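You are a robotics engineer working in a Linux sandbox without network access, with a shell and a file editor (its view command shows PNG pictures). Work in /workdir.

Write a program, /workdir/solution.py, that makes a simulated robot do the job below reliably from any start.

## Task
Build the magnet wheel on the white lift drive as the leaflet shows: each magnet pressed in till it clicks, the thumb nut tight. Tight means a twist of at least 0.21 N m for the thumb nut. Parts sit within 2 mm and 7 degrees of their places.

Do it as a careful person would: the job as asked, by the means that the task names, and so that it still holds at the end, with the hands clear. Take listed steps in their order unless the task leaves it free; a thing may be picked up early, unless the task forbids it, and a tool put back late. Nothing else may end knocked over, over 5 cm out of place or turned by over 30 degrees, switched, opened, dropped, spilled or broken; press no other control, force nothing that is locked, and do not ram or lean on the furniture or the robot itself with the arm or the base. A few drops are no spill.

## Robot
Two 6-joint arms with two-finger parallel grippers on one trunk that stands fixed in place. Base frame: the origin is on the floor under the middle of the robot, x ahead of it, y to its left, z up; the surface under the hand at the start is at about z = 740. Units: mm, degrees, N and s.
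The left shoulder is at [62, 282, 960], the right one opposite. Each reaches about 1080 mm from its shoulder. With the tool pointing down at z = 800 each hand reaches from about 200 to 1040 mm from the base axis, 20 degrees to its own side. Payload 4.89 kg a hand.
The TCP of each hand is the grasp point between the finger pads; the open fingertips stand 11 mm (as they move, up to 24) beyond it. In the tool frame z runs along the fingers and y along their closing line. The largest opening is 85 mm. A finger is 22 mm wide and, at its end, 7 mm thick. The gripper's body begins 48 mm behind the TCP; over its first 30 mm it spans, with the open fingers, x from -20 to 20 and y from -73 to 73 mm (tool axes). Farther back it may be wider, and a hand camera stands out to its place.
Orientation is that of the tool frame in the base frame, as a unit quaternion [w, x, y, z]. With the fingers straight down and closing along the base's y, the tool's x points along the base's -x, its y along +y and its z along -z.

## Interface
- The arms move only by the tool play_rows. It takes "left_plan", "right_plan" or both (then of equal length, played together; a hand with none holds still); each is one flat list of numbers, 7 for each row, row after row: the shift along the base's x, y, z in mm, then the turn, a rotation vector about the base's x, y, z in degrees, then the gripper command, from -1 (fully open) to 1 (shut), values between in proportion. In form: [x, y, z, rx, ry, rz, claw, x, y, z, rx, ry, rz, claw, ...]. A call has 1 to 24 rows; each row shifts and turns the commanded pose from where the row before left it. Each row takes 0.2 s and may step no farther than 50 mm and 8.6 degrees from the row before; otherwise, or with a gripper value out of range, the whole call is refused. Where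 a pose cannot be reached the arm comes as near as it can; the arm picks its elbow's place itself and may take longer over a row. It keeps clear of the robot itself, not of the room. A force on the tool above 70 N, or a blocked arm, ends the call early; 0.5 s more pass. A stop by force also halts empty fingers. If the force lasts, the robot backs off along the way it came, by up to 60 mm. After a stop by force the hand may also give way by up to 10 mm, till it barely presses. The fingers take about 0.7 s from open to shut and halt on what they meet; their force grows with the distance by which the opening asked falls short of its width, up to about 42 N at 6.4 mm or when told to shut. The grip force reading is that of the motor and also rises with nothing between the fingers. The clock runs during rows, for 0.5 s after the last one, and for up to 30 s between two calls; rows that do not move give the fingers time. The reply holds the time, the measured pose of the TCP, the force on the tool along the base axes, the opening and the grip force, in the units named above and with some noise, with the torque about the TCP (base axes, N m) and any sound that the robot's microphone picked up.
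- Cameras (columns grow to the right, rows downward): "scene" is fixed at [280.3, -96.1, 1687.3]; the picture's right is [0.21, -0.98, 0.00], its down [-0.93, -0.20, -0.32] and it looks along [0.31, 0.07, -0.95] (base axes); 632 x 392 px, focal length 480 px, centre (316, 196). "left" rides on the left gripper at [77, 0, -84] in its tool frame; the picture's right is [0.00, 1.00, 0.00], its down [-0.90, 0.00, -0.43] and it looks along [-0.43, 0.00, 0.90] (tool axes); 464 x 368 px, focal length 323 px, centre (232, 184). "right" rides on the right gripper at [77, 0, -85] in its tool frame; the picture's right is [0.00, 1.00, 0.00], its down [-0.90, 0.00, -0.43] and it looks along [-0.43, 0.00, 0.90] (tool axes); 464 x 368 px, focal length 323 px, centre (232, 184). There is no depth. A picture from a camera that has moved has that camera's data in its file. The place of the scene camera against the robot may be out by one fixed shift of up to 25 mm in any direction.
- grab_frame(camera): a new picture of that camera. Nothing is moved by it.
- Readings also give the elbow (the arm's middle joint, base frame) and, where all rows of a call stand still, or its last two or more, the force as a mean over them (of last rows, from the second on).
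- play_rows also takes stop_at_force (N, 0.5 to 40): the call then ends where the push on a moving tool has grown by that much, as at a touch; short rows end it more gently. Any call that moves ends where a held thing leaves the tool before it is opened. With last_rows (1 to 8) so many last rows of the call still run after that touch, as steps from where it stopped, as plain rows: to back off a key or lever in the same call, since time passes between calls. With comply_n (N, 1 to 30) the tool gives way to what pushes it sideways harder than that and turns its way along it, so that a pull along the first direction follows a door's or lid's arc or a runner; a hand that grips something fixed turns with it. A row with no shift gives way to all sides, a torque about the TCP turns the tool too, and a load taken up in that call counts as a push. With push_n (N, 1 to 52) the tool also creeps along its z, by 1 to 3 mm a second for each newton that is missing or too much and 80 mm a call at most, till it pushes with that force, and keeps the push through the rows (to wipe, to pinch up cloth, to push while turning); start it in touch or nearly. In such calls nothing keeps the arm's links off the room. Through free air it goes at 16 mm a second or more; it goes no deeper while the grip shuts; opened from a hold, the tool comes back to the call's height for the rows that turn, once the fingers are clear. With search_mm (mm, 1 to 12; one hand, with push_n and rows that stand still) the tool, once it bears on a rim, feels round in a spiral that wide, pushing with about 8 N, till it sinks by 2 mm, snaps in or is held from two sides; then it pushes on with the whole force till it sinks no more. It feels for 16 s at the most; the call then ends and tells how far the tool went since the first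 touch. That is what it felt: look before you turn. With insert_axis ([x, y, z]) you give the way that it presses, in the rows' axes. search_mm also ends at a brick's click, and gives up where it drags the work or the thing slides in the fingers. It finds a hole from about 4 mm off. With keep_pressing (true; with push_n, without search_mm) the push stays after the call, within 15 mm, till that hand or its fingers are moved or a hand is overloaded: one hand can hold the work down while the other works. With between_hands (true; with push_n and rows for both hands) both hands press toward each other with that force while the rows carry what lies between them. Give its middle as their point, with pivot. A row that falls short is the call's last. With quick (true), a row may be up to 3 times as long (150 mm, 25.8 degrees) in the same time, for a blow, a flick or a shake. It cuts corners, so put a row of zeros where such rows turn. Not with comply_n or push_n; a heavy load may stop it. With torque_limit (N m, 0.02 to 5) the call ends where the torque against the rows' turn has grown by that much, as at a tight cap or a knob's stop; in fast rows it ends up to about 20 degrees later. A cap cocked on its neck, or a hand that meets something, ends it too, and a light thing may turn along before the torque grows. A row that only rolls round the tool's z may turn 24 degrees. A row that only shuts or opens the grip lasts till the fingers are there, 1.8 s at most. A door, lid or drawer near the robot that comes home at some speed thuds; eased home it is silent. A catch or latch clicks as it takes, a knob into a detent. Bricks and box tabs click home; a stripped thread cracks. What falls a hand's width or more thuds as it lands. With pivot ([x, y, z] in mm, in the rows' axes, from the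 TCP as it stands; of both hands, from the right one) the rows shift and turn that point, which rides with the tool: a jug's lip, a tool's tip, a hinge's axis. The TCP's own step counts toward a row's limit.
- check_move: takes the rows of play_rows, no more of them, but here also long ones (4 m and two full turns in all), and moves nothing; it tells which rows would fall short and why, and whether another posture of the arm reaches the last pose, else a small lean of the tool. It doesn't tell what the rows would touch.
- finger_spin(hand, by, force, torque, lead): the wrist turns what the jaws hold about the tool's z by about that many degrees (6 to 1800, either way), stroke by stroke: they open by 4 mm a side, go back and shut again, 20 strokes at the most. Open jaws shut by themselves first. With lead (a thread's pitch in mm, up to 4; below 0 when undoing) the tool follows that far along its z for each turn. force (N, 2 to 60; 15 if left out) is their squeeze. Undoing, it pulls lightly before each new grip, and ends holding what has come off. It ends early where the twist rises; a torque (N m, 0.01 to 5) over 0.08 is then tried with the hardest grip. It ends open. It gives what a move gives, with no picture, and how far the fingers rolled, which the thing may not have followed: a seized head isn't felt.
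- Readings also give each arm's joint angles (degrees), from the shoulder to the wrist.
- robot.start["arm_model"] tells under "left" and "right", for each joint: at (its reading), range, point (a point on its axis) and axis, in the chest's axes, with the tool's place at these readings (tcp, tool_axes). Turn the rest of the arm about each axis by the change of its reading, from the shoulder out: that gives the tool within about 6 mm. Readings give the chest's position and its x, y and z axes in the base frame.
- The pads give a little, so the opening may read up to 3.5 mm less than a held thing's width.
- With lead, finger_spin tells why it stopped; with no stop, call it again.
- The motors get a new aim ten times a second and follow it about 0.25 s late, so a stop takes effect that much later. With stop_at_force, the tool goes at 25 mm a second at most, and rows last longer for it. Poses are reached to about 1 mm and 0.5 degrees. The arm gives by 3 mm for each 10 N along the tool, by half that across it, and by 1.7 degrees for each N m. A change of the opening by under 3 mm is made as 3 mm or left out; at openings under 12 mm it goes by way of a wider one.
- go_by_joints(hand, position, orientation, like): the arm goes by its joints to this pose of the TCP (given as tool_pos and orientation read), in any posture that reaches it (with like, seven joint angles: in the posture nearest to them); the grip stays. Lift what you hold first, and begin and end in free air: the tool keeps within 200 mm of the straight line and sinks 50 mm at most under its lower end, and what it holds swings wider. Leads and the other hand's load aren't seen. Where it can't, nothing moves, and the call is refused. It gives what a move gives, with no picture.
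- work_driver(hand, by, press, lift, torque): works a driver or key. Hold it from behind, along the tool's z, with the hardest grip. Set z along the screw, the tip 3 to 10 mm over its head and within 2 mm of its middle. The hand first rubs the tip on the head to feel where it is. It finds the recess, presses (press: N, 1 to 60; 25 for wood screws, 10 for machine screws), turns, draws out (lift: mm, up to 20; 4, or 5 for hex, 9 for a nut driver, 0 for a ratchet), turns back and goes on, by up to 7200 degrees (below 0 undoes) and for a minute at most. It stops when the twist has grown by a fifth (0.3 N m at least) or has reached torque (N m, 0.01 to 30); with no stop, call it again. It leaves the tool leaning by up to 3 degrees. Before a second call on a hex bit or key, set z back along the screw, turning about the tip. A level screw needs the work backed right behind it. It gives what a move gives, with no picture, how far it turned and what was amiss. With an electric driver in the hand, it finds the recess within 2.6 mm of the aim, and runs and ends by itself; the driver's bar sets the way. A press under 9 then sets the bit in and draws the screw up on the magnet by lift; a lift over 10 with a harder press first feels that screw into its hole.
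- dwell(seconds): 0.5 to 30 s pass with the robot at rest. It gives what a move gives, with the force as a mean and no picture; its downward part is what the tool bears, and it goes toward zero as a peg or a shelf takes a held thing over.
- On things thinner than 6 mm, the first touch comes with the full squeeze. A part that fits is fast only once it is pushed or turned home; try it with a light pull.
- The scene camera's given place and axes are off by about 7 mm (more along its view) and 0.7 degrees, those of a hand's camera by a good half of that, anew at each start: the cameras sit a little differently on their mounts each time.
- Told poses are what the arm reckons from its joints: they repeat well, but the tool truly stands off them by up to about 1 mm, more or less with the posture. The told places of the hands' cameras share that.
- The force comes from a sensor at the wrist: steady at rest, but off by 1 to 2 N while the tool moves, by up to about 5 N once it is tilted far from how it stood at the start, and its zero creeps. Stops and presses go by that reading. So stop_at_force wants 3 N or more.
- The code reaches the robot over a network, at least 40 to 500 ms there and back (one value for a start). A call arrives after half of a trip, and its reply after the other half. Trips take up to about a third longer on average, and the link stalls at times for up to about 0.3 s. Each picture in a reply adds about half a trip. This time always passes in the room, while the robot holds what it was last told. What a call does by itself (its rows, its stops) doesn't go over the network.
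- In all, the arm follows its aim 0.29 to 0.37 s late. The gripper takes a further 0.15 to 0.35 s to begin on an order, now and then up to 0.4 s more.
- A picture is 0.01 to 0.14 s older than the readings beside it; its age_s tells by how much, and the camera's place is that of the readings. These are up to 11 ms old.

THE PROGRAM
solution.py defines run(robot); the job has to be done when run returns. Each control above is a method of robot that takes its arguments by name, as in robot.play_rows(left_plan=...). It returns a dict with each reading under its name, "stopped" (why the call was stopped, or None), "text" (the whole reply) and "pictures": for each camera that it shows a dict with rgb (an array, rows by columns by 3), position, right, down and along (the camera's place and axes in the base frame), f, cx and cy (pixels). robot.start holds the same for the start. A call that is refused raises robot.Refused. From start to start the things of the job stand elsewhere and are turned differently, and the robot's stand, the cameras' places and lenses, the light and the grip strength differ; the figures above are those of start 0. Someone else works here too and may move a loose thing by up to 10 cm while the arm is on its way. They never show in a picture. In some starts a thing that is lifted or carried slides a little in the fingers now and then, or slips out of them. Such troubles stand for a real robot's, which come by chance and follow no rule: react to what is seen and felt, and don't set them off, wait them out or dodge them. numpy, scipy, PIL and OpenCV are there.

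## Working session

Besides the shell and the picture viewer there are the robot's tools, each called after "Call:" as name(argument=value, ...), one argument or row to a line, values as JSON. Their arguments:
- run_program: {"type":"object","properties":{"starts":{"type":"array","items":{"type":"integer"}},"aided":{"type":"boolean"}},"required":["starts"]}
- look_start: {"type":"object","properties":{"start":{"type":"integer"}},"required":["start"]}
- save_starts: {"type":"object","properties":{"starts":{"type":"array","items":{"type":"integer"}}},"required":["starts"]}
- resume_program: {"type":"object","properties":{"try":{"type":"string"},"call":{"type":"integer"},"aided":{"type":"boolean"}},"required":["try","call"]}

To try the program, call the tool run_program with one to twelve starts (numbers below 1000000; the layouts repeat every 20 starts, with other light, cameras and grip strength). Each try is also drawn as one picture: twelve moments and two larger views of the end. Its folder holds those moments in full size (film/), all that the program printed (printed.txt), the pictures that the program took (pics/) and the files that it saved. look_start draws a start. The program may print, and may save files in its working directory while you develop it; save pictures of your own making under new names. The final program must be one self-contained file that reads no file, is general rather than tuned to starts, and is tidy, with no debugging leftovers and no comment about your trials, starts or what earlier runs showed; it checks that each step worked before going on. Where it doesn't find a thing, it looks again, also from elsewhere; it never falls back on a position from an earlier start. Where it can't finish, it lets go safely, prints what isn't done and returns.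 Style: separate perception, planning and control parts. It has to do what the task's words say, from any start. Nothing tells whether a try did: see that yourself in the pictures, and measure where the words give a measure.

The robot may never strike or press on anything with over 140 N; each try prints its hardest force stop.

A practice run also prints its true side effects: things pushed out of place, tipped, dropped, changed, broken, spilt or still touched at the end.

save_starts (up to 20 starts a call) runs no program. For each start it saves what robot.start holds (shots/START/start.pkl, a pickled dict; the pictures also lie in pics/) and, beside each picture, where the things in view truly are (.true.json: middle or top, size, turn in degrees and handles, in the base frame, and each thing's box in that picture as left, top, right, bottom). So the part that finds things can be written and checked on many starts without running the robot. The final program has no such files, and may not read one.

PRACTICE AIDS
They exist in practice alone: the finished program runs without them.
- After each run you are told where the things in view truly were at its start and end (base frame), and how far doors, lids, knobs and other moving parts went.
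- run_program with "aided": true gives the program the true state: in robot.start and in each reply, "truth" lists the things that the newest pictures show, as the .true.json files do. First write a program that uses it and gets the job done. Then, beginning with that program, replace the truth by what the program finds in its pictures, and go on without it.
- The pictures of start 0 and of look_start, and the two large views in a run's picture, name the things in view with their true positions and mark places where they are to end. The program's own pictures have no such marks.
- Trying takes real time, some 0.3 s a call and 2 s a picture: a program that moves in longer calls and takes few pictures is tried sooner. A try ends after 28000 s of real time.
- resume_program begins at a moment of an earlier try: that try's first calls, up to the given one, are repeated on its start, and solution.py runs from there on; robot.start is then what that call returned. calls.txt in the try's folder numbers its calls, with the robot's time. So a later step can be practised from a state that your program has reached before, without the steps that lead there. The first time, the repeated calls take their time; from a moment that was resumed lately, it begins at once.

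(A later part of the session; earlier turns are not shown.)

View /workdir/runs/029_start263/film.png

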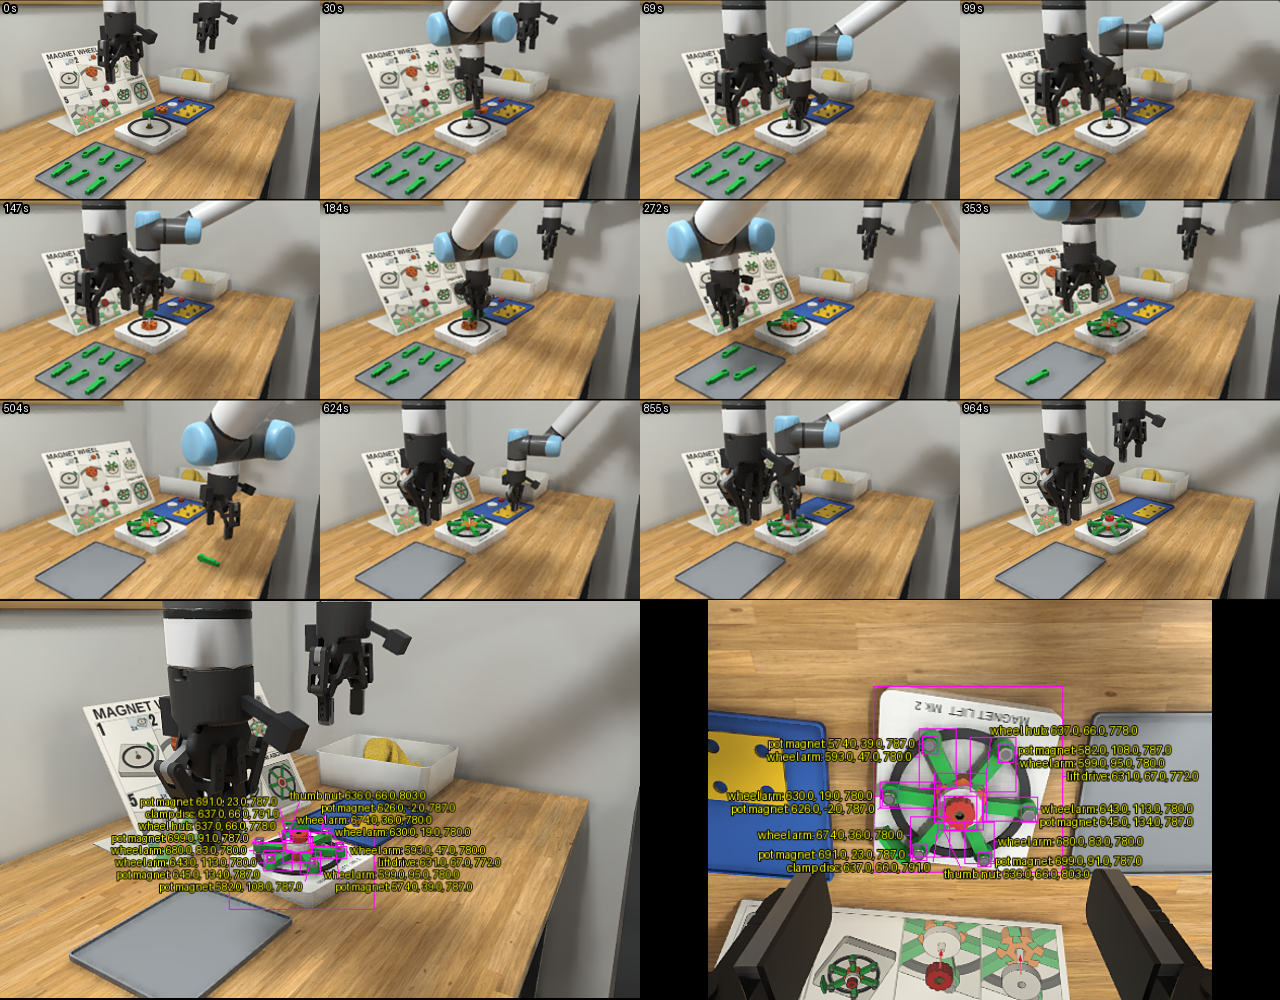

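```bash
cd /workdir; sed -n 480,940p solution.py
```

```text
def candidates(view, shape, z, near=None, radius=30.0, limit=24):
    """Rough level poses at height z where a shape's edges and colour show, the best first."""
    size = float(np.abs(shape.outline[:, :2]).max()) * 1.05
    if near is None:
        rows, columns = view.rgb.shape[:2]
        corners = view.on_plane([(0, 0), (columns, 0), (0, rows), (columns, rows)], z)[:, :2]
        low, high = corners.min(axis=0), corners.max(axis=0)
    else:
        low, high = near[:2] - radius - size, near[:2] + radius + size
    step = max(0.5, 1.15 * (view.camera.p[2] - z) / view.focal)
    xs, ys = np.meshgrid(np.arange(low[0], high[0], step), np.arange(low[1], high[1], step))
    pixels = view.project(np.dstack([xs, ys, np.full_like(xs, z)]))
    flat = view.sample(view.smooth, pixels)
    seen = view.in_frame(pixels, 3) & ~view.ignored(pixels)
    tone = cv2.GaussianBlur(np.sqrt(flat), (0, 0), 0.8)
    gx, gy = np.gradient(tone, axis=1), np.gradient(tone, axis=0)
    strength = np.sum(gx * gx + gy * gy, axis=2) + 0.04
    layers = [np.sum(gx * gx - gy * gy, axis=2) / strength, np.sum(2 * gx * gy, axis=2) / strength,
              has_colour(flat, shape.colour)]
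    layers = [(layer * seen).astype(np.float32) for layer in layers]

    half = math.ceil(1.2 * size / step) + 1

    def mean_over(layer, points, weights):
        kernel = np.zeros((2 * half + 1, 2 * half + 1), np.float32)
        cells = np.rint(points[:, :2] / step).astype(int) + half
        np.add.at(kernel, (cells[:, 1], cells[:, 0]), weights / len(points))
        return cv2.filter2D(layer, -1, kernel, borderType=cv2.BORDER_CONSTANT)

    best, best_yaw = np.zeros(xs.shape), np.zeros(xs.shape)
    for yaw in np.arange(0, shape.period or 1, 5.0):
        turn = Pose.level((0, 0, 0), yaw)
        outline = placed(shape.outline, turn)
        doubled = 2 * np.arctan2(outline[:, 3], -outline[:, 4])
        edges = mean_over(layers[0], outline, np.cos(doubled)) + mean_over(layers[1], outline, np.sin(doubled))
        score = edges * np.clip(mean_over(layers[2], turn.apply(shape.face), 1.0) / 0.7, 0, 1)
        best_yaw[score > best] = yaw
        best = np.maximum(best, score)
    if near is not None:
        best[np.hypot(xs - near[0], ys - near[1]) > radius] = 0
    poses = []
    while len(poses) < limit and best.max() > 0.3:
        peak = np.unravel_index(best.argmax(), best.shape)
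        poses.append(Pose.level((xs[peak], ys[peak], z), best_yaw[peak]))
        best[np.hypot(xs - xs[peak], ys - ys[peak]) < 5] = 0
    return poses


def colours_agree(view, shape, pose):
    """Whether a part's face has its colour and, for a shiny one, what is round it is coloured or lighter."""
    face = pose.apply(shape.face)
    if not view.share(face, shape.colour) >= 0.7:
        return False
    if not shape.shiny:
        return True
    lighter = 1.15 * np.median(view.colours(face).max(axis=1)) / 255
    ring = arc(np.linalg.norm(shape.outline[:, :2], axis=1).max() + 4, 0)[:, :3]
    return not view.share(pose.apply(ring), lambda *hsv: colourless(*hsv) & (hsv[2] < lighter)) > 0.4


def detect(views, shape, z, rise=0.0, lean=0.0, enough=0.7, guesses=(), fallen=False, **search):
    """The parts of a shape that all views show with their top at about height z, the clearest first."""
    guesses = [pose for guess in (*guesses, *candidates(views[0], shape, z, **search))
               for pose in poses_like(shape, guess, fallen)]
    fits = [refine(views, shape, guess, rise, lean) for guess in guesses]
    found = []
    for fit in sorted(fits, key=lambda fit: -fit.support):
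        new = all(gap(shape.middle(fit.pose), shape.middle(other.pose)) > 12 for other in found)
        clear = fit.support >= enough * shape.clarity
        if new and clear and all(colours_agree(view, shape, fit.pose) for view in views):
            found.append(fit)
    return found


def shows_mark(view, shape, pose):
    _, support = fit_edges([view], shape.mark, lambda x, view: (view.camera, pose.shifted((*x, 0))), (0.5, 0.5), (2, 2))
    return support > 0.6


def identify(views, shape, point):
    """How a part lies that rests near a point: its shape as it lies and its pose; or None."""
    fits = [(lie, fit) for lie in (shape, ON_SIDE.get(shape)) if lie
            for fit in detect(views, lie, point[2] + lie.height, rise=3, lean=8, enough=0.67, fallen=True,
                              near=point, radius=35)]
    if not fits:
        return None
    lie, fit = max(fits, key=lambda entry: entry[1].support)
    if lie in UPSIDE_DOWN and not any(shows_mark(view, lie, fit.pose) for view in views):
        lie = UPSIDE_DOWN[lie]
    return lie, fit.pose


def measure(view, shape, place, heights=(0,), turns=(0,)):
    """Fits a part that should be at a place, but may stand higher, lower or turned by one of these."""
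    fits = [refine([view], shape, place.shifted(up(height)).turned(turn), rise=2, lean=3)
            for height in heights for turn in turns]
    return max(fits, key=lambda fit: fit.support)


def measure_held(view, shape, grip):
    """Fits the pose, in the hand's axes, of the part that it holds.

    One picture says little about a shift along its line of sight, so the plainest account that
    fits is taken: the part sits as it was taken, it has sagged under its weight, or it has shifted.
    """
    outline = (HELD_MAGNET if shape is MAGNET else shape).outline
    pinch = Pose(p=up(grip.apply((shape.grip_x, 0, 0))[2] + 3))

    def fit(start, spread):
        def pose(x):
            return pinch.nudged(start + x) @ pinch.inverse() @ grip

        x, support = fit_edges([view], outline, lambda x, view: (view.camera, view.tool @ pose(x)),
                               spread, (4, 3, 2, 2))
        return start + x, Sighting(pose(x), support)

    _, best = fit(np.zeros(6), (1.5, 1.5, 0.2, 0, 0, 1.5))
    change, sagged = max((fit(np.array([0, 0, sag, 0, pitch, 0]), (0, 1.5, 2, 0, 3, 1.5))
                          for sag in (0, 2.5, 5) for pitch in (0, -5, 5)), key=lambda result: result[1].support)
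    if (abs(change[2]) > 1.1 or abs(change[4]) > 1.8) and sagged.support > best.support - 0.03:
        best = sagged
    _, shifted = fit(change, (3, 1.5, 2, 1, 3, 1.5))
    return shifted if shifted.support > best.support + 0.15 else best


def clutter(view, centre, radius):
    """The share of a round patch of the table whose colour is unlike the rest."""
    points = centre + np.vstack([arc(r, 0, count=round(1.5 * r))[:, :3] for r in np.arange(2, radius, 4)])
    colours = view.colours(points)
    if len(colours) < len(points) / 2:
        return 1.0
    tints = colours / (colours.sum(axis=1, keepdims=True) + 1)
    return float(np.mean(np.abs(tints - np.median(tints, axis=0)).max(axis=1) > 0.06))


def find_ring(view, near=None):
    """The drive's ring as a camera sees it whose place may be off by a centimetre; or None."""
    fits = [fit for z in TABLE_Z + RING_HEIGHT + np.arange(-15, 16, 3)
            for fit in detect([view], RING, z, rise=5, enough=0.45, near=near, radius=120, limit=1)]
    return max(fits, key=lambda fit: fit.support, default=None)


def calibrate(views, rings, ring_z):
    """From views of the drive at several turns: how the camera sits on the hand, and where the spindle is.

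    The ring's height is taken as known; it ties the camera to the fingertips.
    """
    equations = np.vstack([np.column_stack([view.tool.R, -np.eye(3)[:, :2]]) for view in views])
    rough = np.linalg.lstsq(equations, np.concatenate([up(ring_z) - ring.p for ring in rings]), rcond=None)[0]
    mount = (views[0].tool.inverse() @ views[0].camera).shifted(rough[:3])
    spindle = Pose(p=(*rough[3:], ring_z))
    x, support = fit_edges(views, np.vstack([RING.outline, SPINDLE]),
                           lambda x, view: (view.tool @ mount.nudged(x), spindle.shifted((x[6], x[7], 0))),
                           (5, 5, 5, 0.6, 0.6, 0.6, 5, 5), (6, 4, 3, 2, 2))
    return mount.nudged(x), Sighting(spindle.shifted((x[6], x[7], 0)), support)


def white_balance(views, spindle):
    """The gains that take a camera's colour cast away, from the neutral black of the bare ring."""
    black = np.median(np.vstack([view.colours(spindle.apply(RING.face)) for view in views]), axis=0)
    return black.mean() / black


def drive_heading(views, spindle):
    """The drive's turn, from the edges of its housing. The flats of the hex are square to its x."""
    def fit(yaw, reaches):
        x, support = fit_edges(views, HOUSING,
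                               lambda x, view: (view.camera, Pose.level(spindle.p, yaw + x[0])), (5,), reaches)
        return Sighting(Pose.level(spindle.p, yaw + x[0]), support)

    rough = max((fit(yaw, (4,)) for yaw in range(0, 360, 3)), key=lambda sighting: sighting.support)
    return fit(rough.pose.yaw, (4, 3, 2))


# ======================================================================================
# Control
# ======================================================================================

class Hand:
    """One arm with its gripper and camera. Rows are steps, so it keeps count of the pose asked for."""

    ROW_MM, ROW_DEGREES, ROWS = 40.0, 8.2, 24
    WRIST_RANGE = 170.0

    def __init__(self, robot, side):
        self.robot, self.side = robot, side
        self.sign = 1 if side == "left" else -1     # of y on its own side
        self.reading = robot.start
        self.aim = self.pose
        self.claw = -1.0
        self.clicked = False
        self.told_mount = self.pose.inverse() @ told_pose(robot.start["pictures"][side])
        self.mount = self.told_mount        # the camera's pose on the hand, till it is calibrated
        self.gains = np.ones(3)             # and its white balance
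        model = robot.start["arm_model"][side]
        self.base = np.array(model["point"][0][:2])
        sideways = np.array(model["axis"][1][:2])
        self.side_offset = float((np.array(model["tcp"][:2]) - self.base) @ sideways)

    @property
    def pose(self):
        w, x, y, z = self.reading[self.side + "_orientation"]
        return Pose(Rotation.from_quat((x, y, z, w)).as_matrix(), self.reading[self.side + "_tool_pos"])

    @property
    def opening(self):
        return self.reading[self.side + "_gripper_width"]

    @property
    def force(self):
        return np.array(self.reading[self.side + "_wrist_force"])

    def heading(self, pose):
        """Where the arm points when the hand is at a pose."""
        dx, dy = pose.p[:2] - self.base
        return math.degrees(math.atan2(dy, dx) - math.asin(self.side_offset / math.hypot(dx, dy)))

    def wrist(self, pose):
        """How far the wrist is turned from the middle of its range at a pose."""
        return wrap(pose.yaw - self.heading(pose))

    def can_turn_to(self, pose):
        return abs(self.wrist(pose)) < self.WRIST_RANGE

    def look(self):
        """A picture from the hand at rest. Its axes tell the hand's turn more finely than the readings do."""
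        picture = self.robot.grab_frame(camera=self.side)["pictures"][self.side]
        tool = Pose(told_pose(picture).R @ self.told_mount.R.T, self.pose.p)
        return View(picture, tool, self.opening, self.mount, self.gains)

    def play(self, steps, **options):
        """Plays steps (shift and turn) with the grip as it is set. Tells whether all of them ran."""
        for first in range(0, len(steps), self.ROWS):
            chunk = steps[first:first + self.ROWS]
            plan = [float(value) for step in chunk for value in (*step, self.claw)]
            self.reading = self.robot.play_rows(**{self.side + "_plan": plan}, **options)
            self.clicked |= bool(re.search(r"heard:.*(snap|click)", self.reading["text"]))
            for step in chunk:
                self.aim = Pose(rotation(step[3:]) @ self.aim.R, self.aim.p + step[:3])
            self.take_stock()
            if self.reading["stopped"]:
                self.aim = self.aim.at_height(self.pose.p[2])
                return False
        return True

    def take_stock(self):
        """Keeps the count of the asked pose true to the pose that is read."""
        pose = self.pose
        shift, turn = pose.p - self.aim.p, rotation_vector(pose.R @ self.aim.R.T)
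        shift *= np.where(np.abs(shift) > 1.5, 1.0, 0.25)
        turn *= np.where(np.abs(turn) > 1.0, 1.0, 0.25)
        self.aim = Pose(rotation(turn) @ self.aim.R, self.aim.p + shift)

    def steps_to(self, start, end, row_mm):
        """Steps along the straight line, with the wrist going round the way that its range allows."""
        swing = self.wrist(end) - self.wrist(start) + self.heading(end) - self.heading(start)
        rest = rotation_vector(rotation(up(-swing)) @ end.R @ start.R.T)
        count = max(1, math.ceil(np.linalg.norm(end.p - start.p) / row_mm),
                    math.ceil((abs(swing) + np.linalg.norm(rest)) / self.ROW_DEGREES))
        turns = [rotation(up(swing * k / count)) @ rotation(rest * k / count) for k in range(count + 1)]
        return [np.array([*(end.p - start.p) / count, *rotation_vector(b @ a.T)]) for a, b in zip(turns, turns[1:])]

    def go(self, *poses, row_mm=ROW_MM, rest=0, **options):
        """Goes through poses, then stands still for some rows. Tells whether it got there unstopped."""
        steps = []
        for start, end in zip((self.aim, *poses), poses):
            steps += self.steps_to(start, end, row_mm)
        return self.play(steps + [np.zeros(6)] * rest, **options)

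    def travel(self, end, height, rest=1):
        """Goes to a pose by way of a height."""
        here = self.aim
        height = max(height, min(here.p[2], end.p[2]))
        over = (here.at_height(max(height, here.p[2])), end.at_height(max(height, end.p[2])))
        poses = over[0 if here.p[2] < height - 2 else 1:2 if end.p[2] < height - 2 else 1]
        return self.go(*poses, end, rest=rest)

    def lower(self, z, force, row_mm=2.0):
        """Goes straight down to a height or till it is pushed back. Tells whether it touched."""
        return not self.go(self.aim.at_height(z), row_mm=row_mm, stop_at_force=force)

    def line_up(self, goal):
        """Goes to a pose and corrects the level miss, as far as the motors' 1 mm steps allow."""
        self.go(goal.shifted(up(3)), goal, rest=1)
        for _ in range(3):
            miss = (goal.p - self.pose.p) * (1, 1, 0)
            if np.abs(miss).max() < 0.6:
                break
            self.go(self.aim.shifted(np.sign(miss) * (np.abs(miss) >= 0.6) * np.maximum(np.abs(miss), 0.9)), rest=1)

    def ask_opening(self, width):
        """Sets the opening that the next rows will ask for."""
        self.claw = float(np.clip(1 - 2 * width / 85, -1, 1))

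    def set_opening(self, width):
        self.ask_opening(width)
        self.play([np.zeros(6)] * 2)

    def rise(self, height, rest=0):
        self.go(self.aim.at_height(self.pose.p[2] + height), rest=rest)

    def screw(self, angle, pitch, torque):
        """Turns what is between the fingers, stroke by stroke. Tells whether it met that torque."""
        self.reading = self.robot.finger_spin(hand=self.side, by=angle, force=15, torque=torque,
                                              lead=math.copysign(pitch, angle))
        self.aim = self.pose
        self.ask_opening(self.opening)
        return "torque asked" in self.reading["text"]


# ======================================================================================
# Planning: knowing where things are
# ======================================================================================

class Setback(Exception):
    """A try went wrong in a way that another try may mend."""


class Moved(Setback):
    """A part isn't where it was seen."""


class Stuck(Exception):
    """The job can't be carried on."""


PARTS = (HUB, ARM, MAGNET, DISC, NUT)
HUB_TOP = FLANGE_Z + HUB.height
DISC_TOP = HUB_TOP + DISC.height
CARRY = 76.0                    # the TCP's height over the ring when it carries a part


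def look_pose(hand, target, distance, yaw=0.0):
    """The hand's pose at which its camera looks at a point from a distance."""
    pose = hand_pose(target, yaw)
    return pose.shifted(-pose.R @ hand.mount.apply(up(distance)))


class Workplace:
    """What is known of the drive and the loose parts, and the looking that keeps it true.

    One hand works at a time, while the other stands aside.
    """

    # Points of the table to look at, with the hand's turn: first the part's own side, then all round.
    OUTLOOKS = ((630, 240, 0), (650, 220, 10), (560, 300, 30), (720, 170, -30), (440, 130, 0), (630, -240, 0),
                (440, -130, 0), (440, 400, 0), (680, 440, 0), (440, -400, 0), (620, 0, 60), (620, 0, -60))

    # The hand's turn, the camera's distance and its aim beside the spindle, for calibrating.
    ROUND_THE_DRIVE = ((0, 200, (0, 45, 0)), (100, 150, (0, 0, 0)), (50, 190, (0, 0, 0)),
                       (0, 140, (0, -25, 0)), (-100, 150, (0, 0, 0)), (-50, 210, (-40, 0, 0)))

    def __init__(self, robot):
        self.left, self.right = Hand(robot, "left"), Hand(robot, "right")
        self.hand = None
        self.ring_z = {}            # as each hand has felt it
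        self.drive = None
        self.hub = Pose(p=up(HUB_TOP))      # in the drive's frame
        self.fitted = []            # shapes with their poses in the drive's frame
        self.loose = {shape: [] for shape in PARTS}     # how and where such parts were seen to lie
        self.doubted = set()        # shapes of which a part may have fallen over

    @property
    def table(self):
        return self.drive.p[2] - RING_HEIGHT

    @property
    def carry(self):
        return self.drive.p[2] + CARRY

    def over_spindle(self, height, yaw=0.0):
        return Pose.level(self.drive.p + up(height), yaw)

    def slot(self, index):
        """The pose of the arm in one of the hub's slots."""
        return (self.drive @ self.hub).turned(60 * index) @ Pose(p=(SOCKET_RADIUS, 0, 0))

    def park(self, hand):
        hand.travel(hand_pose((520, 370 * hand.sign, TABLE_Z + 220)), TABLE_Z + 140, rest=0)

    def use(self, hand):
        if self.hand not in (hand, None):
            self.park(self.hand)
        self.hand = hand
        if hand not in self.ring_z:
            self.calibrate()
        self.drive = self.drive.at_height(self.ring_z[hand])
        return hand

    def use_hand_for(self, point):
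        """Takes the hand on that side of the drive; near the middle, the one at work stays."""
        aside = point[1] - self.drive.p[1]
        return self.use(self.hand if abs(aside) < 100 else self.left if aside > 0 else self.right)

    def look_at(self, target, distance, yaw=0.0):
        self.hand.travel(look_pose(self.hand, target, distance, yaw), TABLE_Z + 120, rest=2)
        return self.hand.look()

    def look_twice(self, target, distance, yaw=0.0):
        """Two views of a place, far enough apart to tell heights."""
        self.use_hand_for(target).ask_opening(85)
        aside = Pose.level((0, 0, 0), yaw).apply((0, distance / 10, 0))
        return [self.look_at(target - aside * way, distance, yaw + 15 * way) for way in (-1, 1)]

    # ---- the drive

    def sight_drive(self):
        """Where the ring is, from high up: first where it was last seen, then across the table."""
        places = [self.drive.p[:2]] if self.drive else []
        for x, y in places + [(640, 0), (540, 0), (640, 200), (640, -200), (480, 200), (480, -200)]:
            ring = find_ring(self.look_at((x, y, TABLE_Z), 330))
            if ring:
                return ring.pose.at_height(self.ring_z.get(self.hand, TABLE_Z + RING_HEIGHT))
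        raise Stuck("the lift drive isn't to be seen")

    def feel_drive(self, spindle):
        """The spindle's pose with its height as the fingertips feel it on the drive's top; or None."""
        hand = self.hand
        hand.ask_opening(0)
        over = hand_pose(spindle.p + (-38, 0, fingertip_reach(0) + 5))
        hand.travel(over.at_height(spindle.p[2] + CARRY), spindle.p[2] + CARRY)
        clear = not hand.lower(over.p[2], 4, row_mm=5)
        touched = clear and hand.lower(over.p[2] - 18, 4, row_mm=1)
        height = hand.pose.p[2] - fingertip_reach(0) - PLATE_Z
        hand.go(hand.aim.at_height(spindle.p[2] + CARRY))
        hand.ask_opening(85)
        return spindle.at_height(height) if touched else None

    def calibrate(self):
        """Ties the camera of the hand at work to its fingertips, by touching the drive and circling it."""
        hand = self.hand
        for _ in range(3):
            spindle = self.feel_drive(self.sight_drive())
            views, rings = [], []
            for yaw, distance, aside in self.ROUND_THE_DRIVE if spindle else ():
                hand.go(look_pose(hand, spindle.p + aside, distance, yaw), rest=2)
                view = hand.look()
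                ring = find_ring(view, spindle.p)
                if ring and gap(ring.pose, spindle) < 20:
                    views.append(view)
                    rings.append(ring.pose)
            if len(views) >= 4:
                mount, fit = calibrate(views, rings, spindle.p[2])
                for view in views:
                    view.camera = view.tool @ mount
                if fit.support > 0.7:
                    hand.mount, hand.gains = mount, white_balance(views, fit.pose)
                    self.ring_z[hand] = spindle.p[2]
                    self.drive = drive_heading(views, fit.pose).pose
                    return
        raise Stuck("the lift drive couldn't be measured")

    def find_drive_again(self):
        """Measures the drive's place and turn anew, in case someone has moved it."""
        spindle = self.sight_drive()
        views = [self.look_at(spindle.p, 210, yaw) for yaw in (-40, 40)]
        fit = refine(views, RING, spindle, reaches=(8, 6, 4, 3, 2))
        if fit.support > 0.4 and gap(fit.pose, self.drive) > 3:
            self.drive = drive_heading(views, fit.pose).pose
```

```bash
cd /workdir; sed -n 940,1400p solution.py
```

```text
    def track_drive(self, view):
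        """Follows small shifts of the drive. Tells whether it is still about where it was."""
        fit = refine([view], RING, self.drive, reaches=(6, 4, 3, 2))
        if fit.support > 0.35:
            self.drive = fit.pose
        return fit.support > 0.35

    def track_hub(self, view):
        """Follows the hub, which has a few degrees of play on its hex."""
        fit = max((refine([view], HUB, (self.drive @ self.hub).turned(turn)) for turn in (0, -3, 3)),
                  key=lambda fit: fit.support)
        if fit.support > 0.5 and gap(fit.pose, self.drive) < 1.5:
            self.hub = self.drive.inverse() @ fit.pose

    # ---- loose parts

    def resting(self, shape, pose):
        """A measured pose made exact where the part plainly lies flat on the table, a tray or the drive."""
        height = pose.p[2] - shape.height - self.table
        floor = 0.0 if height < 1.5 else TRAY_FLOOR if height < 15 else RING_HEIGHT + PLATE_Z
        if pose.tilt > 4 or abs(height - floor) > 3:
            return pose
        return Pose.level(pose.p, pose.yaw).at_height(self.table + floor + shape.height)

    def past_the_wheel(self, shape, views):
        """Views in which neither the drive nor the fitted parts can be taken for a loose part of a shape."""
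        solids = [shape.corners(self.drive @ pose) for kind, pose in self.fitted if kind is shape]
        if shape is MAGNET:
            solids += [self.drive.apply(corners) for corners in (SPINDLE[:, :3], *RING_PIECES)]
        return [view.ignoring(solids) for view in views]

    def take_note(self, shape, views, floor, within, **search):
        """Adds what views show on a floor to the loose parts, unless it is known."""
        views = self.past_the_wheel(shape, views)
        known = [lie.middle(pose) for lie, pose in self.loose[shape]]
        fallen = shape in self.doubted
        for lie in (shape, ON_SIDE[shape]) if fallen and shape in ON_SIDE else (shape,):
            for fit in detect(views, lie, floor + lie.height, fallen=fallen, **search):
                middle = lie.middle(fit.pose)
                if within(gap(middle, self.drive)) and all(gap(middle, other) > 12 for other in known):
                    self.loose[shape].append((lie, self.resting(lie, fit.pose)))
                    known.append(middle)

    def survey(self, x, y, yaw):
        views = self.look_twice(np.array([x, y, self.table]), 300, yaw)
        for shape in PARTS:
            self.take_note(shape, views, self.table + TRAY_FLOOR / 2, lambda radius: radius > 85, rise=3, lean=4)

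    def survey_drive(self, shape, yaw=0.0):
        """Looks for a part that lies loose on the drive or on the wheel, or leans on them."""
        views = self.look_twice(self.drive.p, 250, yaw)
        for floor in (PLATE_Z, 4, HUB_TOP, *((-12, -20) if shape is ARM else ())):
            self.take_note(shape, views, self.drive.p[2] + floor, lambda radius: radius < 130,
                           rise=4, lean=8, near=self.drive.p, radius=120)

    def examine(self, shape, point):
        """Looks closely from three sides at a part that rests near a point: how and where it lies; or None."""
        self.use_hand_for(point).ask_opening(85)
        views = [self.look_at(point, 210, yaw) for yaw in (0, -50, 50)]
        found = identify(self.past_the_wheel(shape, views), shape, point)
        return found and (found[0], self.resting(*found))

    def search(self, shape):
        """Yields how and where loose parts of a shape lie, looking from one place after another."""
        side = 1 if shape is ARM else -1
        looks = [partial(self.survey, x, y * side, yaw) for x, y, yaw in self.OUTLOOKS]
        if shape in self.doubted:
            looks[4:4] = [partial(self.survey_drive, shape, yaw) for yaw in (90, -90)]
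        while self.loose[shape] or looks:
            if not self.loose[shape]:
                looks.pop(0)()
                continue
            lie, pose = found = self.loose[shape].pop(0)
            if shape in self.doubted:
                found = self.examine(shape, lie.middle(pose).p - up(lie.height))
            if found:
                yield found

    def bare_spot(self):
        """A point of the table in front of the trays with nothing round it, or else the least."""
        spots = []
        for y in (20, 120, -80, 220, 320):
            spot = np.array([400, y * self.hand.sign, self.table])
            view = self.look_at(spot + (65, 0, 0), 260)         # the hand's load hides the picture's middle
            spots.append((clutter(view, spot, 50), spot))
            if spots[-1][0] < 0.01:
                break
        return min(spots, key=lambda entry: entry[0])[1]


# ======================================================================================
# Planning: handling parts
# ======================================================================================

class Handler:
    """Picks parts up, carries them and sets them in."""

    # Offsets at which a part is offered to its place, a fresh look before each round.
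    PECKS = (((0, 0), (0.55, 0), (-0.55, 0), (0, 0.55), (0, -0.55)),
             ((0, 0), (0.6, 0.6), (-0.6, -0.6), (-0.6, 0.6), (0.6, -0.6)),
             ((0, 0), (1.3, 0), (-1.3, 0), (0, 1.3), (0, -1.3)))

    def __init__(self, workplace):
        self.place = workplace
        self.shape = None           # of the part in the hand
        self.grip = None            # its pose in the hand's axes
        self.width = 0.0            # its width between the pads

    @property
    def hand(self):
        return self.place.hand

    @property
    def part(self):
        return self.hand.pose @ self.grip

    def approach(self, shape, part, hold):
        """Goes over a part and measures it from there."""
        hover = (part @ hold.pose).shifted(up(40))
        self.hand.ask_opening(hold.width + hold.room)
        self.hand.travel(hover.at_height(max(hover.p[2], self.place.carry)), self.place.carry, rest=0)
        self.hand.go(hover, row_mm=5, rest=1, stop_at_force=6)
        leaning = 2.0 if part.tilt > 0.1 else 0.0
        fits = detect([self.hand.look()], shape, part.p[2], rise=leaning, lean=leaning, enough=0.6,
                      guesses=[part], near=part.p, radius=6)
        if not fits or abs(wrap(fits[0].pose.yaw - part.yaw, shape.period or 1)) > 15:
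            raise Moved(f"the {shape.name} isn't where it was")
        fit = fits[0].pose
        return fit.turned(round((part.yaw - fit.yaw) / (shape.period or 1)) * (shape.period or 1))

    def pick(self, shape, part, holds, seat=None):
        """Takes a part by the first hold for which the fingers find room. Tells whether there was one."""
        hand = self.place.use_hand_for(part.p)
        for hold in holds:
            if not all(hand.can_turn_to(pose @ hold.pose) for pose in (part, seat) if pose):
                hold = replace(hold, pose=hold.pose.turned(180))
            part = self.approach(shape, part, hold)
            grasp = part @ hold.pose
            if not all(hand.go(grasp @ Pose(p=up(-back)), row_mm=4, stop_at_force=6) for back in (shape.bite + 6, 0)):
                hand.rise(1.5)
            if hand.pose.p[2] - grasp.p[2] < shape.bite - shape.least_bite:
                break
            hand.rise(30)
        else:
            return False
        hand.set_opening(0)
        hand.clicked = False
        self.shape, self.grip, self.width = shape, hand.pose.inverse() @ part, hand.opening
        if not shape.width - 3.5 < hand.opening < hold.width + 2:
            self.let_go()
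            raise Setback(f"the fingers missed the {shape.name}")
        return True

    def take(self, shape, lie, part, seat):
        """Takes a part for fitting. One that has fallen over or is hemmed in is first set right on a bare spot."""
        if lie is not shape or part.tilt > 8 or not self.pick(shape, part, usual_holds(shape, part), seat):
            if not self.pick(lie, part, makeshift_holds(lie, self.place.drive.yaw - part.yaw)):
                return False
            part = self.set_upright(shape, self.put_down())
            return self.pick(shape, part, usual_holds(shape, part), seat)
        return True

    def fetch(self, shape, seat=None):
        for lie, part in self.place.search(shape):
            try:
                if self.take(shape, lie, part, seat):
                    return
            except Moved as moved:
                print(f"Looking again: {moved}.")
        raise Setback(f"no {shape.name} is to be had")

    def check_hold(self):
        if self.hand.opening < self.width - 5:
            shape, self.shape = self.shape, None
            raise Setback(f"the {shape.name} slipped out of the fingers")

    def look_at_grip(self):
        """Measures how the part sits in the fingers. Gives the view, for looking past it."""
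        self.check_hold()
        view = self.hand.look()
        fit = measure_held(view, self.shape, self.grip)
        if fit.support < 0.55:
            raise Setback(f"the {self.shape.name} slid in the fingers")
        self.grip = fit.pose
        return view.past(self.shape, self.grip)

    def take_aim(self, locate):
        """Brings the part over its seat and measures both from there. Gives the seat.

        locate() tells where the seat should be, and locate(view) where a picture shows it.
        """
        place = self.place
        for _ in range(4):
            seat = locate()
            arrived = self.hand.travel((seat @ self.grip.inverse()).at_height(place.carry), place.carry, rest=2)
            self.check_hold()
            if not arrived:
                raise Setback("the hand met something on its way")
            view = self.look_at_grip()
            if place.track_drive(view):
                return locate(view)
            place.find_drive_again()
        raise Setback("the lift drive isn't where it was")

    def offer(self, seat, offset, entry, force):
        """Lowers the part at an offset from its seat till it meets something. Gives how high it stays."""
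        goal = seat @ Pose(p=(*offset, 0)) @ self.grip.inverse()
        self.hand.line_up(goal.shifted(up(entry + 2.5)))
        touched = self.hand.lower(goal.p[2] - 5, force, row_mm=1)
        self.check_hold()
        if not touched and not self.hand.clicked:
            raise Setback(f"the {self.shape.name} meets nothing where its seat should be")
        return self.hand.pose.p[2] - goal.p[2]

    def set_in(self, locate, entry, force):
        """Gets the part into its seat, which it enters by a depth. Gives the seat as last measured."""
        for offsets in self.PECKS:
            seat = self.take_aim(locate)
            if any(self.offer(seat, offset, entry, force) < entry / 2 or self.hand.clicked for offset in offsets):
                return seat
        raise Setback(f"the {self.shape.name} doesn't go in")

    def let_go(self, rise=35):
        self.shape = None
        self.hand.set_opening(max(self.width, self.hand.opening) + 9)
        self.hand.rise(rise, rest=2)

    def press(self, point, yaw, force):
        """Pushes down on a point with the shut fingertips. Gives how high over it they stop."""
        hand = self.hand
        goal = hand_pose(point + up(fingertip_reach(0)), yaw)
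        hand.set_opening(0)
        hand.travel(goal.shifted(up(12)), goal.p[2] + 25, rest=0)
        hand.lower(goal.p[2] - 15, force, row_mm=1)
        short = hand.pose.p[2] - goal.p[2]
        hand.ask_opening(25)
        hand.rise(35, rest=2)
        return short

    def put_down(self):
        """Sets what the hand holds on a bare spot of the table. Gives the spot."""
        hand, shape = self.hand, self.shape
        spot = self.place.bare_spot()
        level = Pose.level(spot + up(shape.height), (FINGERS_DOWN @ self.grip).yaw)
        goal = (level @ self.grip.inverse()).shifted(spot + up(shape.height) - shape.middle(level).p)
        hand.travel(goal.shifted(up(25)), self.place.carry)
        hand.lower(goal.p[2] - 8, 4)
        self.let_go()
        return spot

    def tip_over(self, shape, part, spot):
        """Gives a part a quarter turn: takes it by its leading edge, leans the hand over and sets it down.

        The hand always leans to its own side, so that each quarter turn adds to the last.
        """
        hand = self.hand
        way = 90 * hand.sign
        turns = (90, -90) if shape.period == 360 else (0, 180) if shape.period else (way - part.yaw,)
        facing = min((part.turned(turn) for turn in turns if hand.can_turn_to(part.turned(turn))),
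                     key=lambda pose: abs(wrap(pose.yaw - way)))
        edge = (facing.inverse() @ part).apply(shape.outline[:, :3])
        (_, low, _), (front, high, _) = edge.min(axis=0), edge.max(axis=0)
        from_corner = hand_pose((-FINGER_WIDTH / 2, 0, fingertip_reach(high - low)))
        grasp = facing @ Pose(rotation((0, -10, 0)), (front - 2, (low + high) / 2, 5.3 - shape.height)) @ from_corner
        release = Pose.level(spot + up(2), way) @ Pose(rotation((0, 62, 0))) @ from_corner

        hand.ask_opening(high - low + 14)
        hand.travel(grasp.shifted(up(30)), self.place.carry)
        hand.go(grasp, row_mm=4, stop_at_force=6)
        hand.set_opening(0)
        hand.go(grasp.shifted(up(50)), release.shifted(up(50)), release.shifted(up(12)), rest=1)
        hand.lower(release.p[2] - 6, 4, row_mm=1)
        hand.set_opening(high - low + 12)
        hand.go(release.shifted(up(60)), hand_pose(spot + up(110), way))

    def set_upright(self, shape, spot):
        """Tips the part on a bare spot over till it is right side up. Gives its pose."""
        for _ in range(6):
            found = self.place.examine(shape, spot)
            if not found:
                break
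            if found[0] is shape:
                return found[1]
            self.tip_over(*found, spot)
        raise Setback(f"the {shape.name} can't be set upright")


# ======================================================================================
# Planning: the leaflet's steps
# ======================================================================================

class Builder:
    TRIES = 6
    TIGHT = 0.3                     # N m, with a margin over what is asked

    def __init__(self, robot):
        self.place = Workplace(robot)
        self.handler = Handler(self.place)
        self.steps = [("the wheel hub", HUB, self.fit_hub),
                      *((f"wheel arm {k + 1}", ARM, partial(self.fit_arm, k)) for k in range(6)),
                      *((f"magnet {k + 1}", MAGNET, partial(self.fit_magnet, k)) for k in range(6)),
                      ("the clamp disc", DISC, self.fit_disc), ("the thumb nut", NUT, self.fit_nut)]

    def height_over(self, shape, seat):
        """How high the picture shows a part over its seat."""
        fit = measure(self.place.hand.look(), shape, seat, heights=(0, 3))
        miss = seat.inverse() @ fit.pose
        return miss.p[2] if fit.support > 0.55 and gap(fit.pose, seat) < 3 and miss.tilt < 5 else math.inf

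    def confirm(self, shape, seat, point):
        """Checks a part that has been let go; if it doesn't look home, it is pressed at a point and felt."""
        if not -4 < self.height_over(shape, seat) < 2:
            felt = self.handler.press(seat.apply(point), self.place.hand.aim.yaw, 10)
            if abs(felt) > 1.5 or abs(self.height_over(shape, seat)) > 4:
                raise Setback(f"the {shape.name} doesn't sit in its place")
        return seat

    def fit_hub(self):
        place, handler = self.place, self.handler
        handler.fetch(HUB)
        turn = 60 * round(wrap((FINGERS_DOWN @ handler.grip).yaw - place.drive.yaw) / 60)
        seat = handler.set_in(lambda view=None: place.over_spindle(HUB_TOP, place.drive.yaw + turn),
                              entry=HEX_Z - FLANGE_Z, force=8)
        handler.let_go(45)
        return self.confirm(HUB, seat, (18, 10, 0))

    def fit_arm(self, index):
        place, handler = self.place, self.handler
        handler.fetch(ARM, place.slot(index))

        def locate(view=None):
            if view:
                place.track_hub(view)
            return place.slot(index).nudged((0.3, 0, 0, 0, 0, 0))       # the dovetail's play is all outward

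        seat = handler.set_in(locate, entry=ARM.height, force=8)
        if handler.part.p[2] - seat.p[2] > 1:
            place.hand.lower(place.hand.pose.p[2] - ARM.height, 15, row_mm=1)
        handler.let_go()
        return self.confirm(ARM, seat, (-38, 0, 0))

    def fit_magnet(self, index):
        place = self.place
        seat = self.magnet_in_socket(index) or self.bring_magnet(index)
        if not place.hand.clicked:
            short = self.handler.press(seat.p, place.hand.aim.yaw, 35)
            if not place.hand.clicked and abs(short) > 1.2:
                raise Setback("the magnet didn't click in")
        return seat

    def magnet_in_socket(self, index):
        """The seat of a magnet that has dropped into the socket or was left there; or None."""
        place = self.place
        seat = place.slot(index).shifted(up(MAGNET.height - SOCKET_DEPTH))
        found = MAGNET in place.doubted and place.examine(MAGNET, seat.p - up(MAGNET.height - 2))
        if not found or found[0] is not MAGNET or gap(found[1], seat) > 4:
            return None
        place.hand.clicked = False
        return found[1].at_height(seat.p[2])

    def bring_magnet(self, index):
        """Sets a magnet into an arm's socket and pushes it down. Gives its seat."""
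        place, handler = self.place, self.handler
        handler.fetch(MAGNET)
        hand = place.hand
        handler.grip = handler.grip.turned(-(FINGERS_DOWN @ handler.grip).yaw)
        turn = 0 if hand.can_turn_to(place.slot(index) @ FINGERS_DOWN) else 180
        in_socket = Pose.level(up(MAGNET.height - SOCKET_DEPTH), turn)

        def locate(view=None):
            if not view:
                return place.slot(index) @ in_socket
            place.track_hub(view)
            guesses = (place.slot(index).nudged((0, swing, 0, 0, 0, swing)) for swing in (0, -2, 2))
            fit = max((refine([view], ARM, guess) for guess in guesses), key=lambda fit: fit.support)
            if fit.support < 0.5:
                raise Setback("the magnet's socket isn't to be seen")
            return fit.pose @ in_socket

        seat = handler.set_in(locate, entry=SOCKET_DEPTH, force=7)
        if not hand.clicked:
            hand.lower(hand.pose.p[2] - SOCKET_DEPTH, 14, row_mm=1)
        handler.let_go(30)
        return seat

    def fetch_for_stud(self, shape, height):
        """Takes a part that goes over the stud at any turn. Gives what tells its seat."""
        self.handler.fetch(shape)
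        yaw = (FINGERS_DOWN @ self.handler.grip).yaw
        return lambda view=None: self.place.over_spindle(height, yaw)

    def fit_disc(self):
        seat = self.handler.set_in(self.fetch_for_stud(DISC, DISC_TOP), entry=STUD_Z - HUB_TOP, force=5)
        self.handler.let_go(45)
        return self.confirm(DISC, seat, (-16, 0, 0))

    def fit_nut(self):
        seat = self.handler.take_aim(self.fetch_for_stud(NUT, DISC_TOP + NUT.height))
        hand = self.place.hand
        self.handler.offer(seat, (0, 0), STUD_Z - DISC_TOP, force=4)
        self.handler.shape = None
        for _ in range(7):
            tight = hand.screw(1080, THREAD_PITCH, self.TIGHT)
            fit = measure(hand.look(), NUT, seat, heights=(0, 3, 6, 9), turns=(0, 10, 20))
            height = fit.pose.p[2] - seat.p[2]
            if fit.support < 0.5:
                break
            if tight and height < 2.5:
                hand.rise(50)
                return seat
            if tight:
                hand.screw(-360, THREAD_PITCH, 2 * self.TIGHT)
        hand.rise(50)
        raise Setback("the thumb nut doesn't run down its thread")

    def attempt(self, shape, step):
        """Does a step; after a setback it frees the hand, looks the drive over and tries again."""
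        place, handler = self.place, self.handler
        for _ in range(self.TRIES):
            try:
                seat = step()
                place.fitted.append((shape, place.drive.inverse() @ seat))
                return
            except Setback as setback:
                print(f"Setback: {setback}.")
            if handler.shape:
                handler.put_down()
            place.loose[shape].clear()
            place.doubted.add(shape)
            place.hand.ask_opening(85)
            place.find_drive_again()
            place.survey_drive(shape)
        raise Stuck("too many setbacks")

    def build(self):
        for hand in (self.place.left, self.place.right):    # both are calibrated while the drive is bare
            self.place.use(hand)
        while self.steps:
            self.attempt(*self.steps[0][1:])
            self.steps.pop(0)

    def stand_clear(self):
        place = self.place
        if self.handler.shape:
            self.handler.put_down()
        if place.drive:
            place.hand.ask_opening(85)
            place.look_at(place.drive.p, 360)


def run(robot):
    builder = Builder(robot)
    try:
        builder.build()
        print("The magnet wheel is built and its nut is tight.")
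    except (Stuck, robot.Refused) as reason:
        print(f"Stopped: {reason}. Not fitted: {', '.join(name for name, _, _ in builder.steps)}.")
    builder.stand_clear()
```

View /workdir/runs/029_start375/film.png

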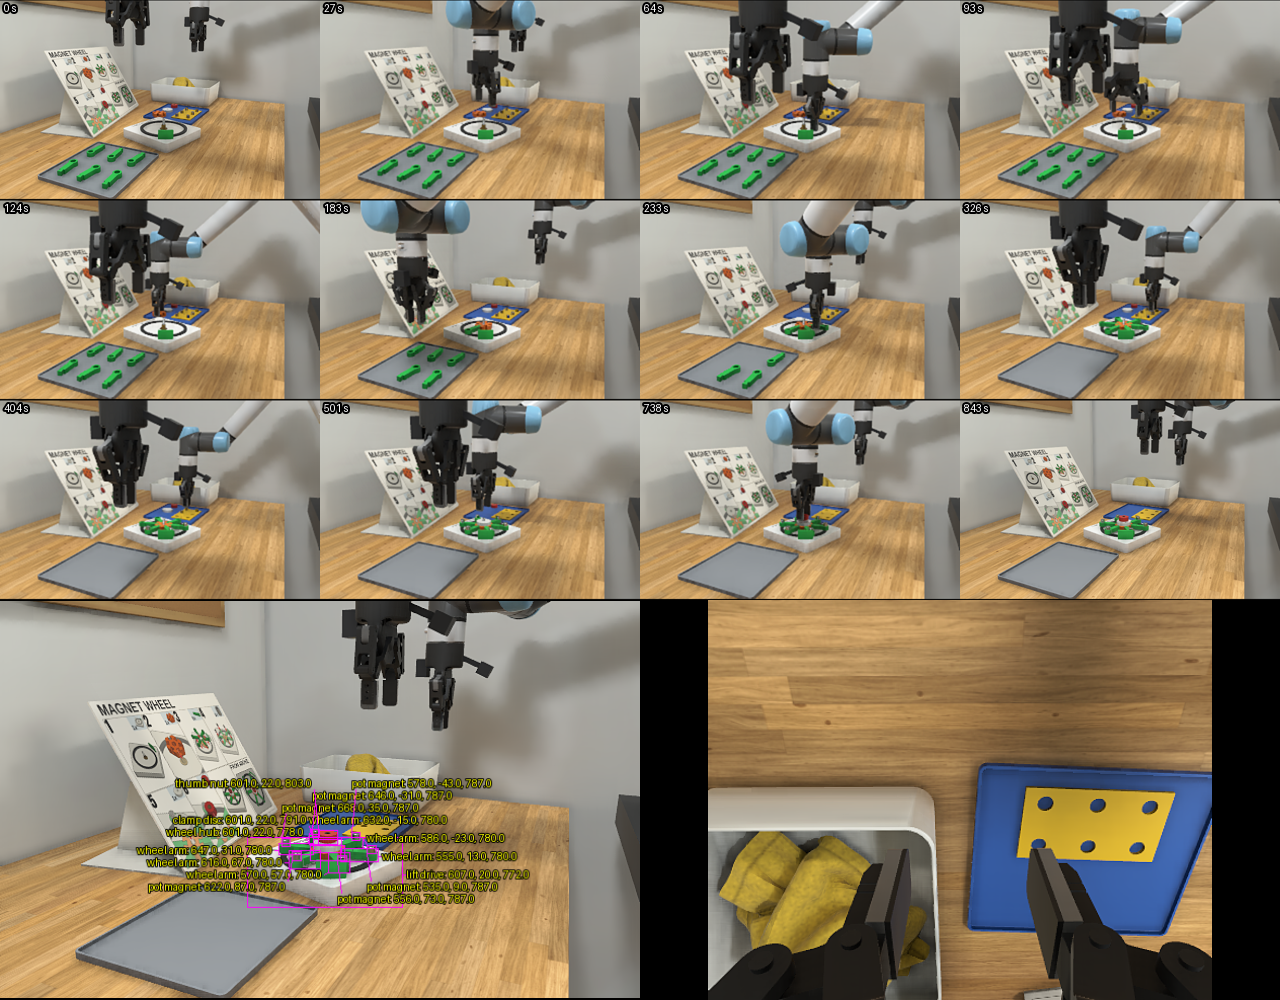

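```bash
cd /workdir; head -c 1500 runs/029_start375/calls.txt; echo; echo ...; tail -n 22 runs/029_start375/calls.txt | cut -c1-400; for d in runs/028_* runs/029_*; do echo "$d: clicks $(grep -ciE 'click|snap' $d/calls.txt) thuds $(grep -ci thud $d/calls.txt) cracks $(grep -ci crack $d/calls.txt) spins $(grep -c finger_spin $d/calls.txt) | $(tr '\n' '|' < $d/printed.txt)"; done
```

```text
1 2.3 s play_rows
2 2.4 s grab_frame
3 6.4 s play_rows
4 9.1 s play_rows
5 11.9 s play_rows
6 13.0 s play_rows
7 14.5 s play_rows
8 14.5 s grab_frame
9 20.8 s play_rows
10 20.9 s grab_frame
11 27.2 s play_rows
12 27.3 s grab_frame
13 32.5 s play_rows
14 32.5 s grab_frame
15 41.3 s play_rows
16 41.4 s grab_frame
17 47.7 s play_rows
18 47.7 s grab_frame
19 52.9 s play_rows
20 55.6 s play_rows
21 55.6 s grab_frame
22 58.8 s play_rows
23 61.5 s play_rows
24 64.4 s play_rows
25 65.5 s play_rows
26 67.0 s play_rows
27 67.0 s grab_frame
28 73.4 s play_rows
29 73.5 s grab_frame
30 79.7 s play_rows
31 79.7 s grab_frame
32 84.8 s play_rows
33 84.9 s grab_frame
34 93.0 s play_rows
35 93.1 s grab_frame
36 99.8 s play_rows
37 99.9 s grab_frame
38 105.3 s play_rows
39 105.3 s grab_frame
40 107.3 s play_rows
41 107.3 s grab_frame
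42 116.3 s play_rows
43 119.8 s play_rows
44 119.9 s grab_frame
45 122.1 s play_rows
46 123.6 s play_rows
47 125.9 s play_rows
48 128.8 s play_rows
49 128.8 s grab_frame
50 130.3 s play_rows
51 135.2 s play_rows
52 136.7 s play_rows
53 138.1 s play_rows
54 138.2 s grab_frame
55 141.3 s play_rows
56 143.0 s play_rows
57 143.0 s grab_frame
58 144.9 s play_rows
59 145.0 s grab_frame
60 156.2 s play_rows
61 158.7 s play_rows
62 158.8 s grab_frame
63 163.4 s play_rows
64 164.8 s play_rows
65 166.3 s play_rows
66 171.6 s play_rows
67 171.7 s grab_frame
68 173.1 s play_rows
69 174.2 s play_rows
70 178.7 s play_rows
71 180.2 s play_rows
72 181.4 s play_rows
73 181.5 s grab
...
319 649.6 s grab_frame
320 653.7 s play_rows
321 653.7 s grab_frame
322 655.7 s play_rows
323 658.4 s play_rows
324 658.5 s grab_frame
325 660.7 s play_rows
326 662.3 s play_rows
327 663.8 s play_rows
328 666.9 s play_rows
329 667.0 s grab_frame
330 668.4 s play_rows
331 670.5 s play_rows
332 737.7 s finger_spin
333 737.8 s grab_frame
334 803.5 s finger_spin
335 803.5 s grab_frame
336 839.5 s finger_spin
337 839.5 s grab_frame
338 840.7 s play_rows
339 843.0 s play_rows
340 843.0 s grab_frame
runs/028_start104: clicks 0 thuds 0 cracks 0 spins 3 | The magnet wheel is built and its nut is tight.|
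runs/028_start111: clicks 0 thuds 0 cracks 0 spins 3 | The magnet wheel is built and its nut is tight.|
runs/028_start125: clicks 0 thuds 0 cracks 0 spins 3 | Setback: the fingers missed the wheel arm.|The magnet wheel is built and its nut is tight.|
runs/028_start137: clicks 0 thuds 0 cracks 0 spins 3 | The magnet wheel is built and its nut is tight.|
runs/028_start149: clicks 0 thuds 0 cracks 0 spins 3 | The magnet wheel is built and its nut is tight.|
runs/028_start152: clicks 0 thuds 0 cracks 0 spins 3 | The magnet wheel is built and its nut is tight.|
runs/028_start166: clicks 0 thuds 0 cracks 0 spins 3 | The magnet wheel is built and its nut is tight.|
runs/028_start173: clicks 0 thuds 0 cracks 0 spins 3 | The magnet wheel is built and its nut is tight.|
runs/029_start200: clicks 0 thuds 0 cracks 0 spins 3 | The magnet wheel is built and its nut is tight.|
runs/029_start221: clicks 0 thuds 0 cracks 0 spins 3 | The magnet wheel is built and its nut is tight.|
runs/029_start242: clicks 0 thuds 0 cracks 0 spins 3 | The magnet wheel is built and its nut is tight.|
runs/029_start263: clicks 0 thuds 0 cracks 0 spins 3 | Looking again: the wheel arm isn't where it was.|Setback: the wheel arm slipped out of the fingers.|The magnet wheel is built and its nut is tight.|
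runs/029_start287: clicks 0 thuds 0 cracks 0 spins 3 | The magnet wheel is built and its nut is tight.|
runs/029_start308: clicks 0 thuds 0 cracks 0 spins 3 | The magnet wheel is built and its nut is tight.|
runs/029_start330: clicks 0 thuds 0 cracks 0 spins 3 | Setback: the wheel arm slipped out of the fingers.|The magnet wheel is built and its nut is tight.|
runs/029_start354: clicks 0 thuds 0 cracks 0 spins 3 | The magnet wheel is built and its nut is tight.|
runs/029_start375: clicks 0 thuds 0 cracks 0 spins 3 | Setback: the thumb nut slid in the fingers.|Looking again: the thumb nut isn't where it was.|The magnet wheel is built and its nut is tight.|
runs/029_start396: clicks 0 thuds 0 cracks 0 spins 3 | The magnet wheel is built and its nut is tight.|
runs/029_start418: clicks 0 thuds 0 cracks 0 spins 3 | The magnet wheel is built and its nut is tight.|
runs/029_start439: clicks 0 thuds 0 cracks 0 spins 3 | The magnet wheel is built and its nut is tight.|
```

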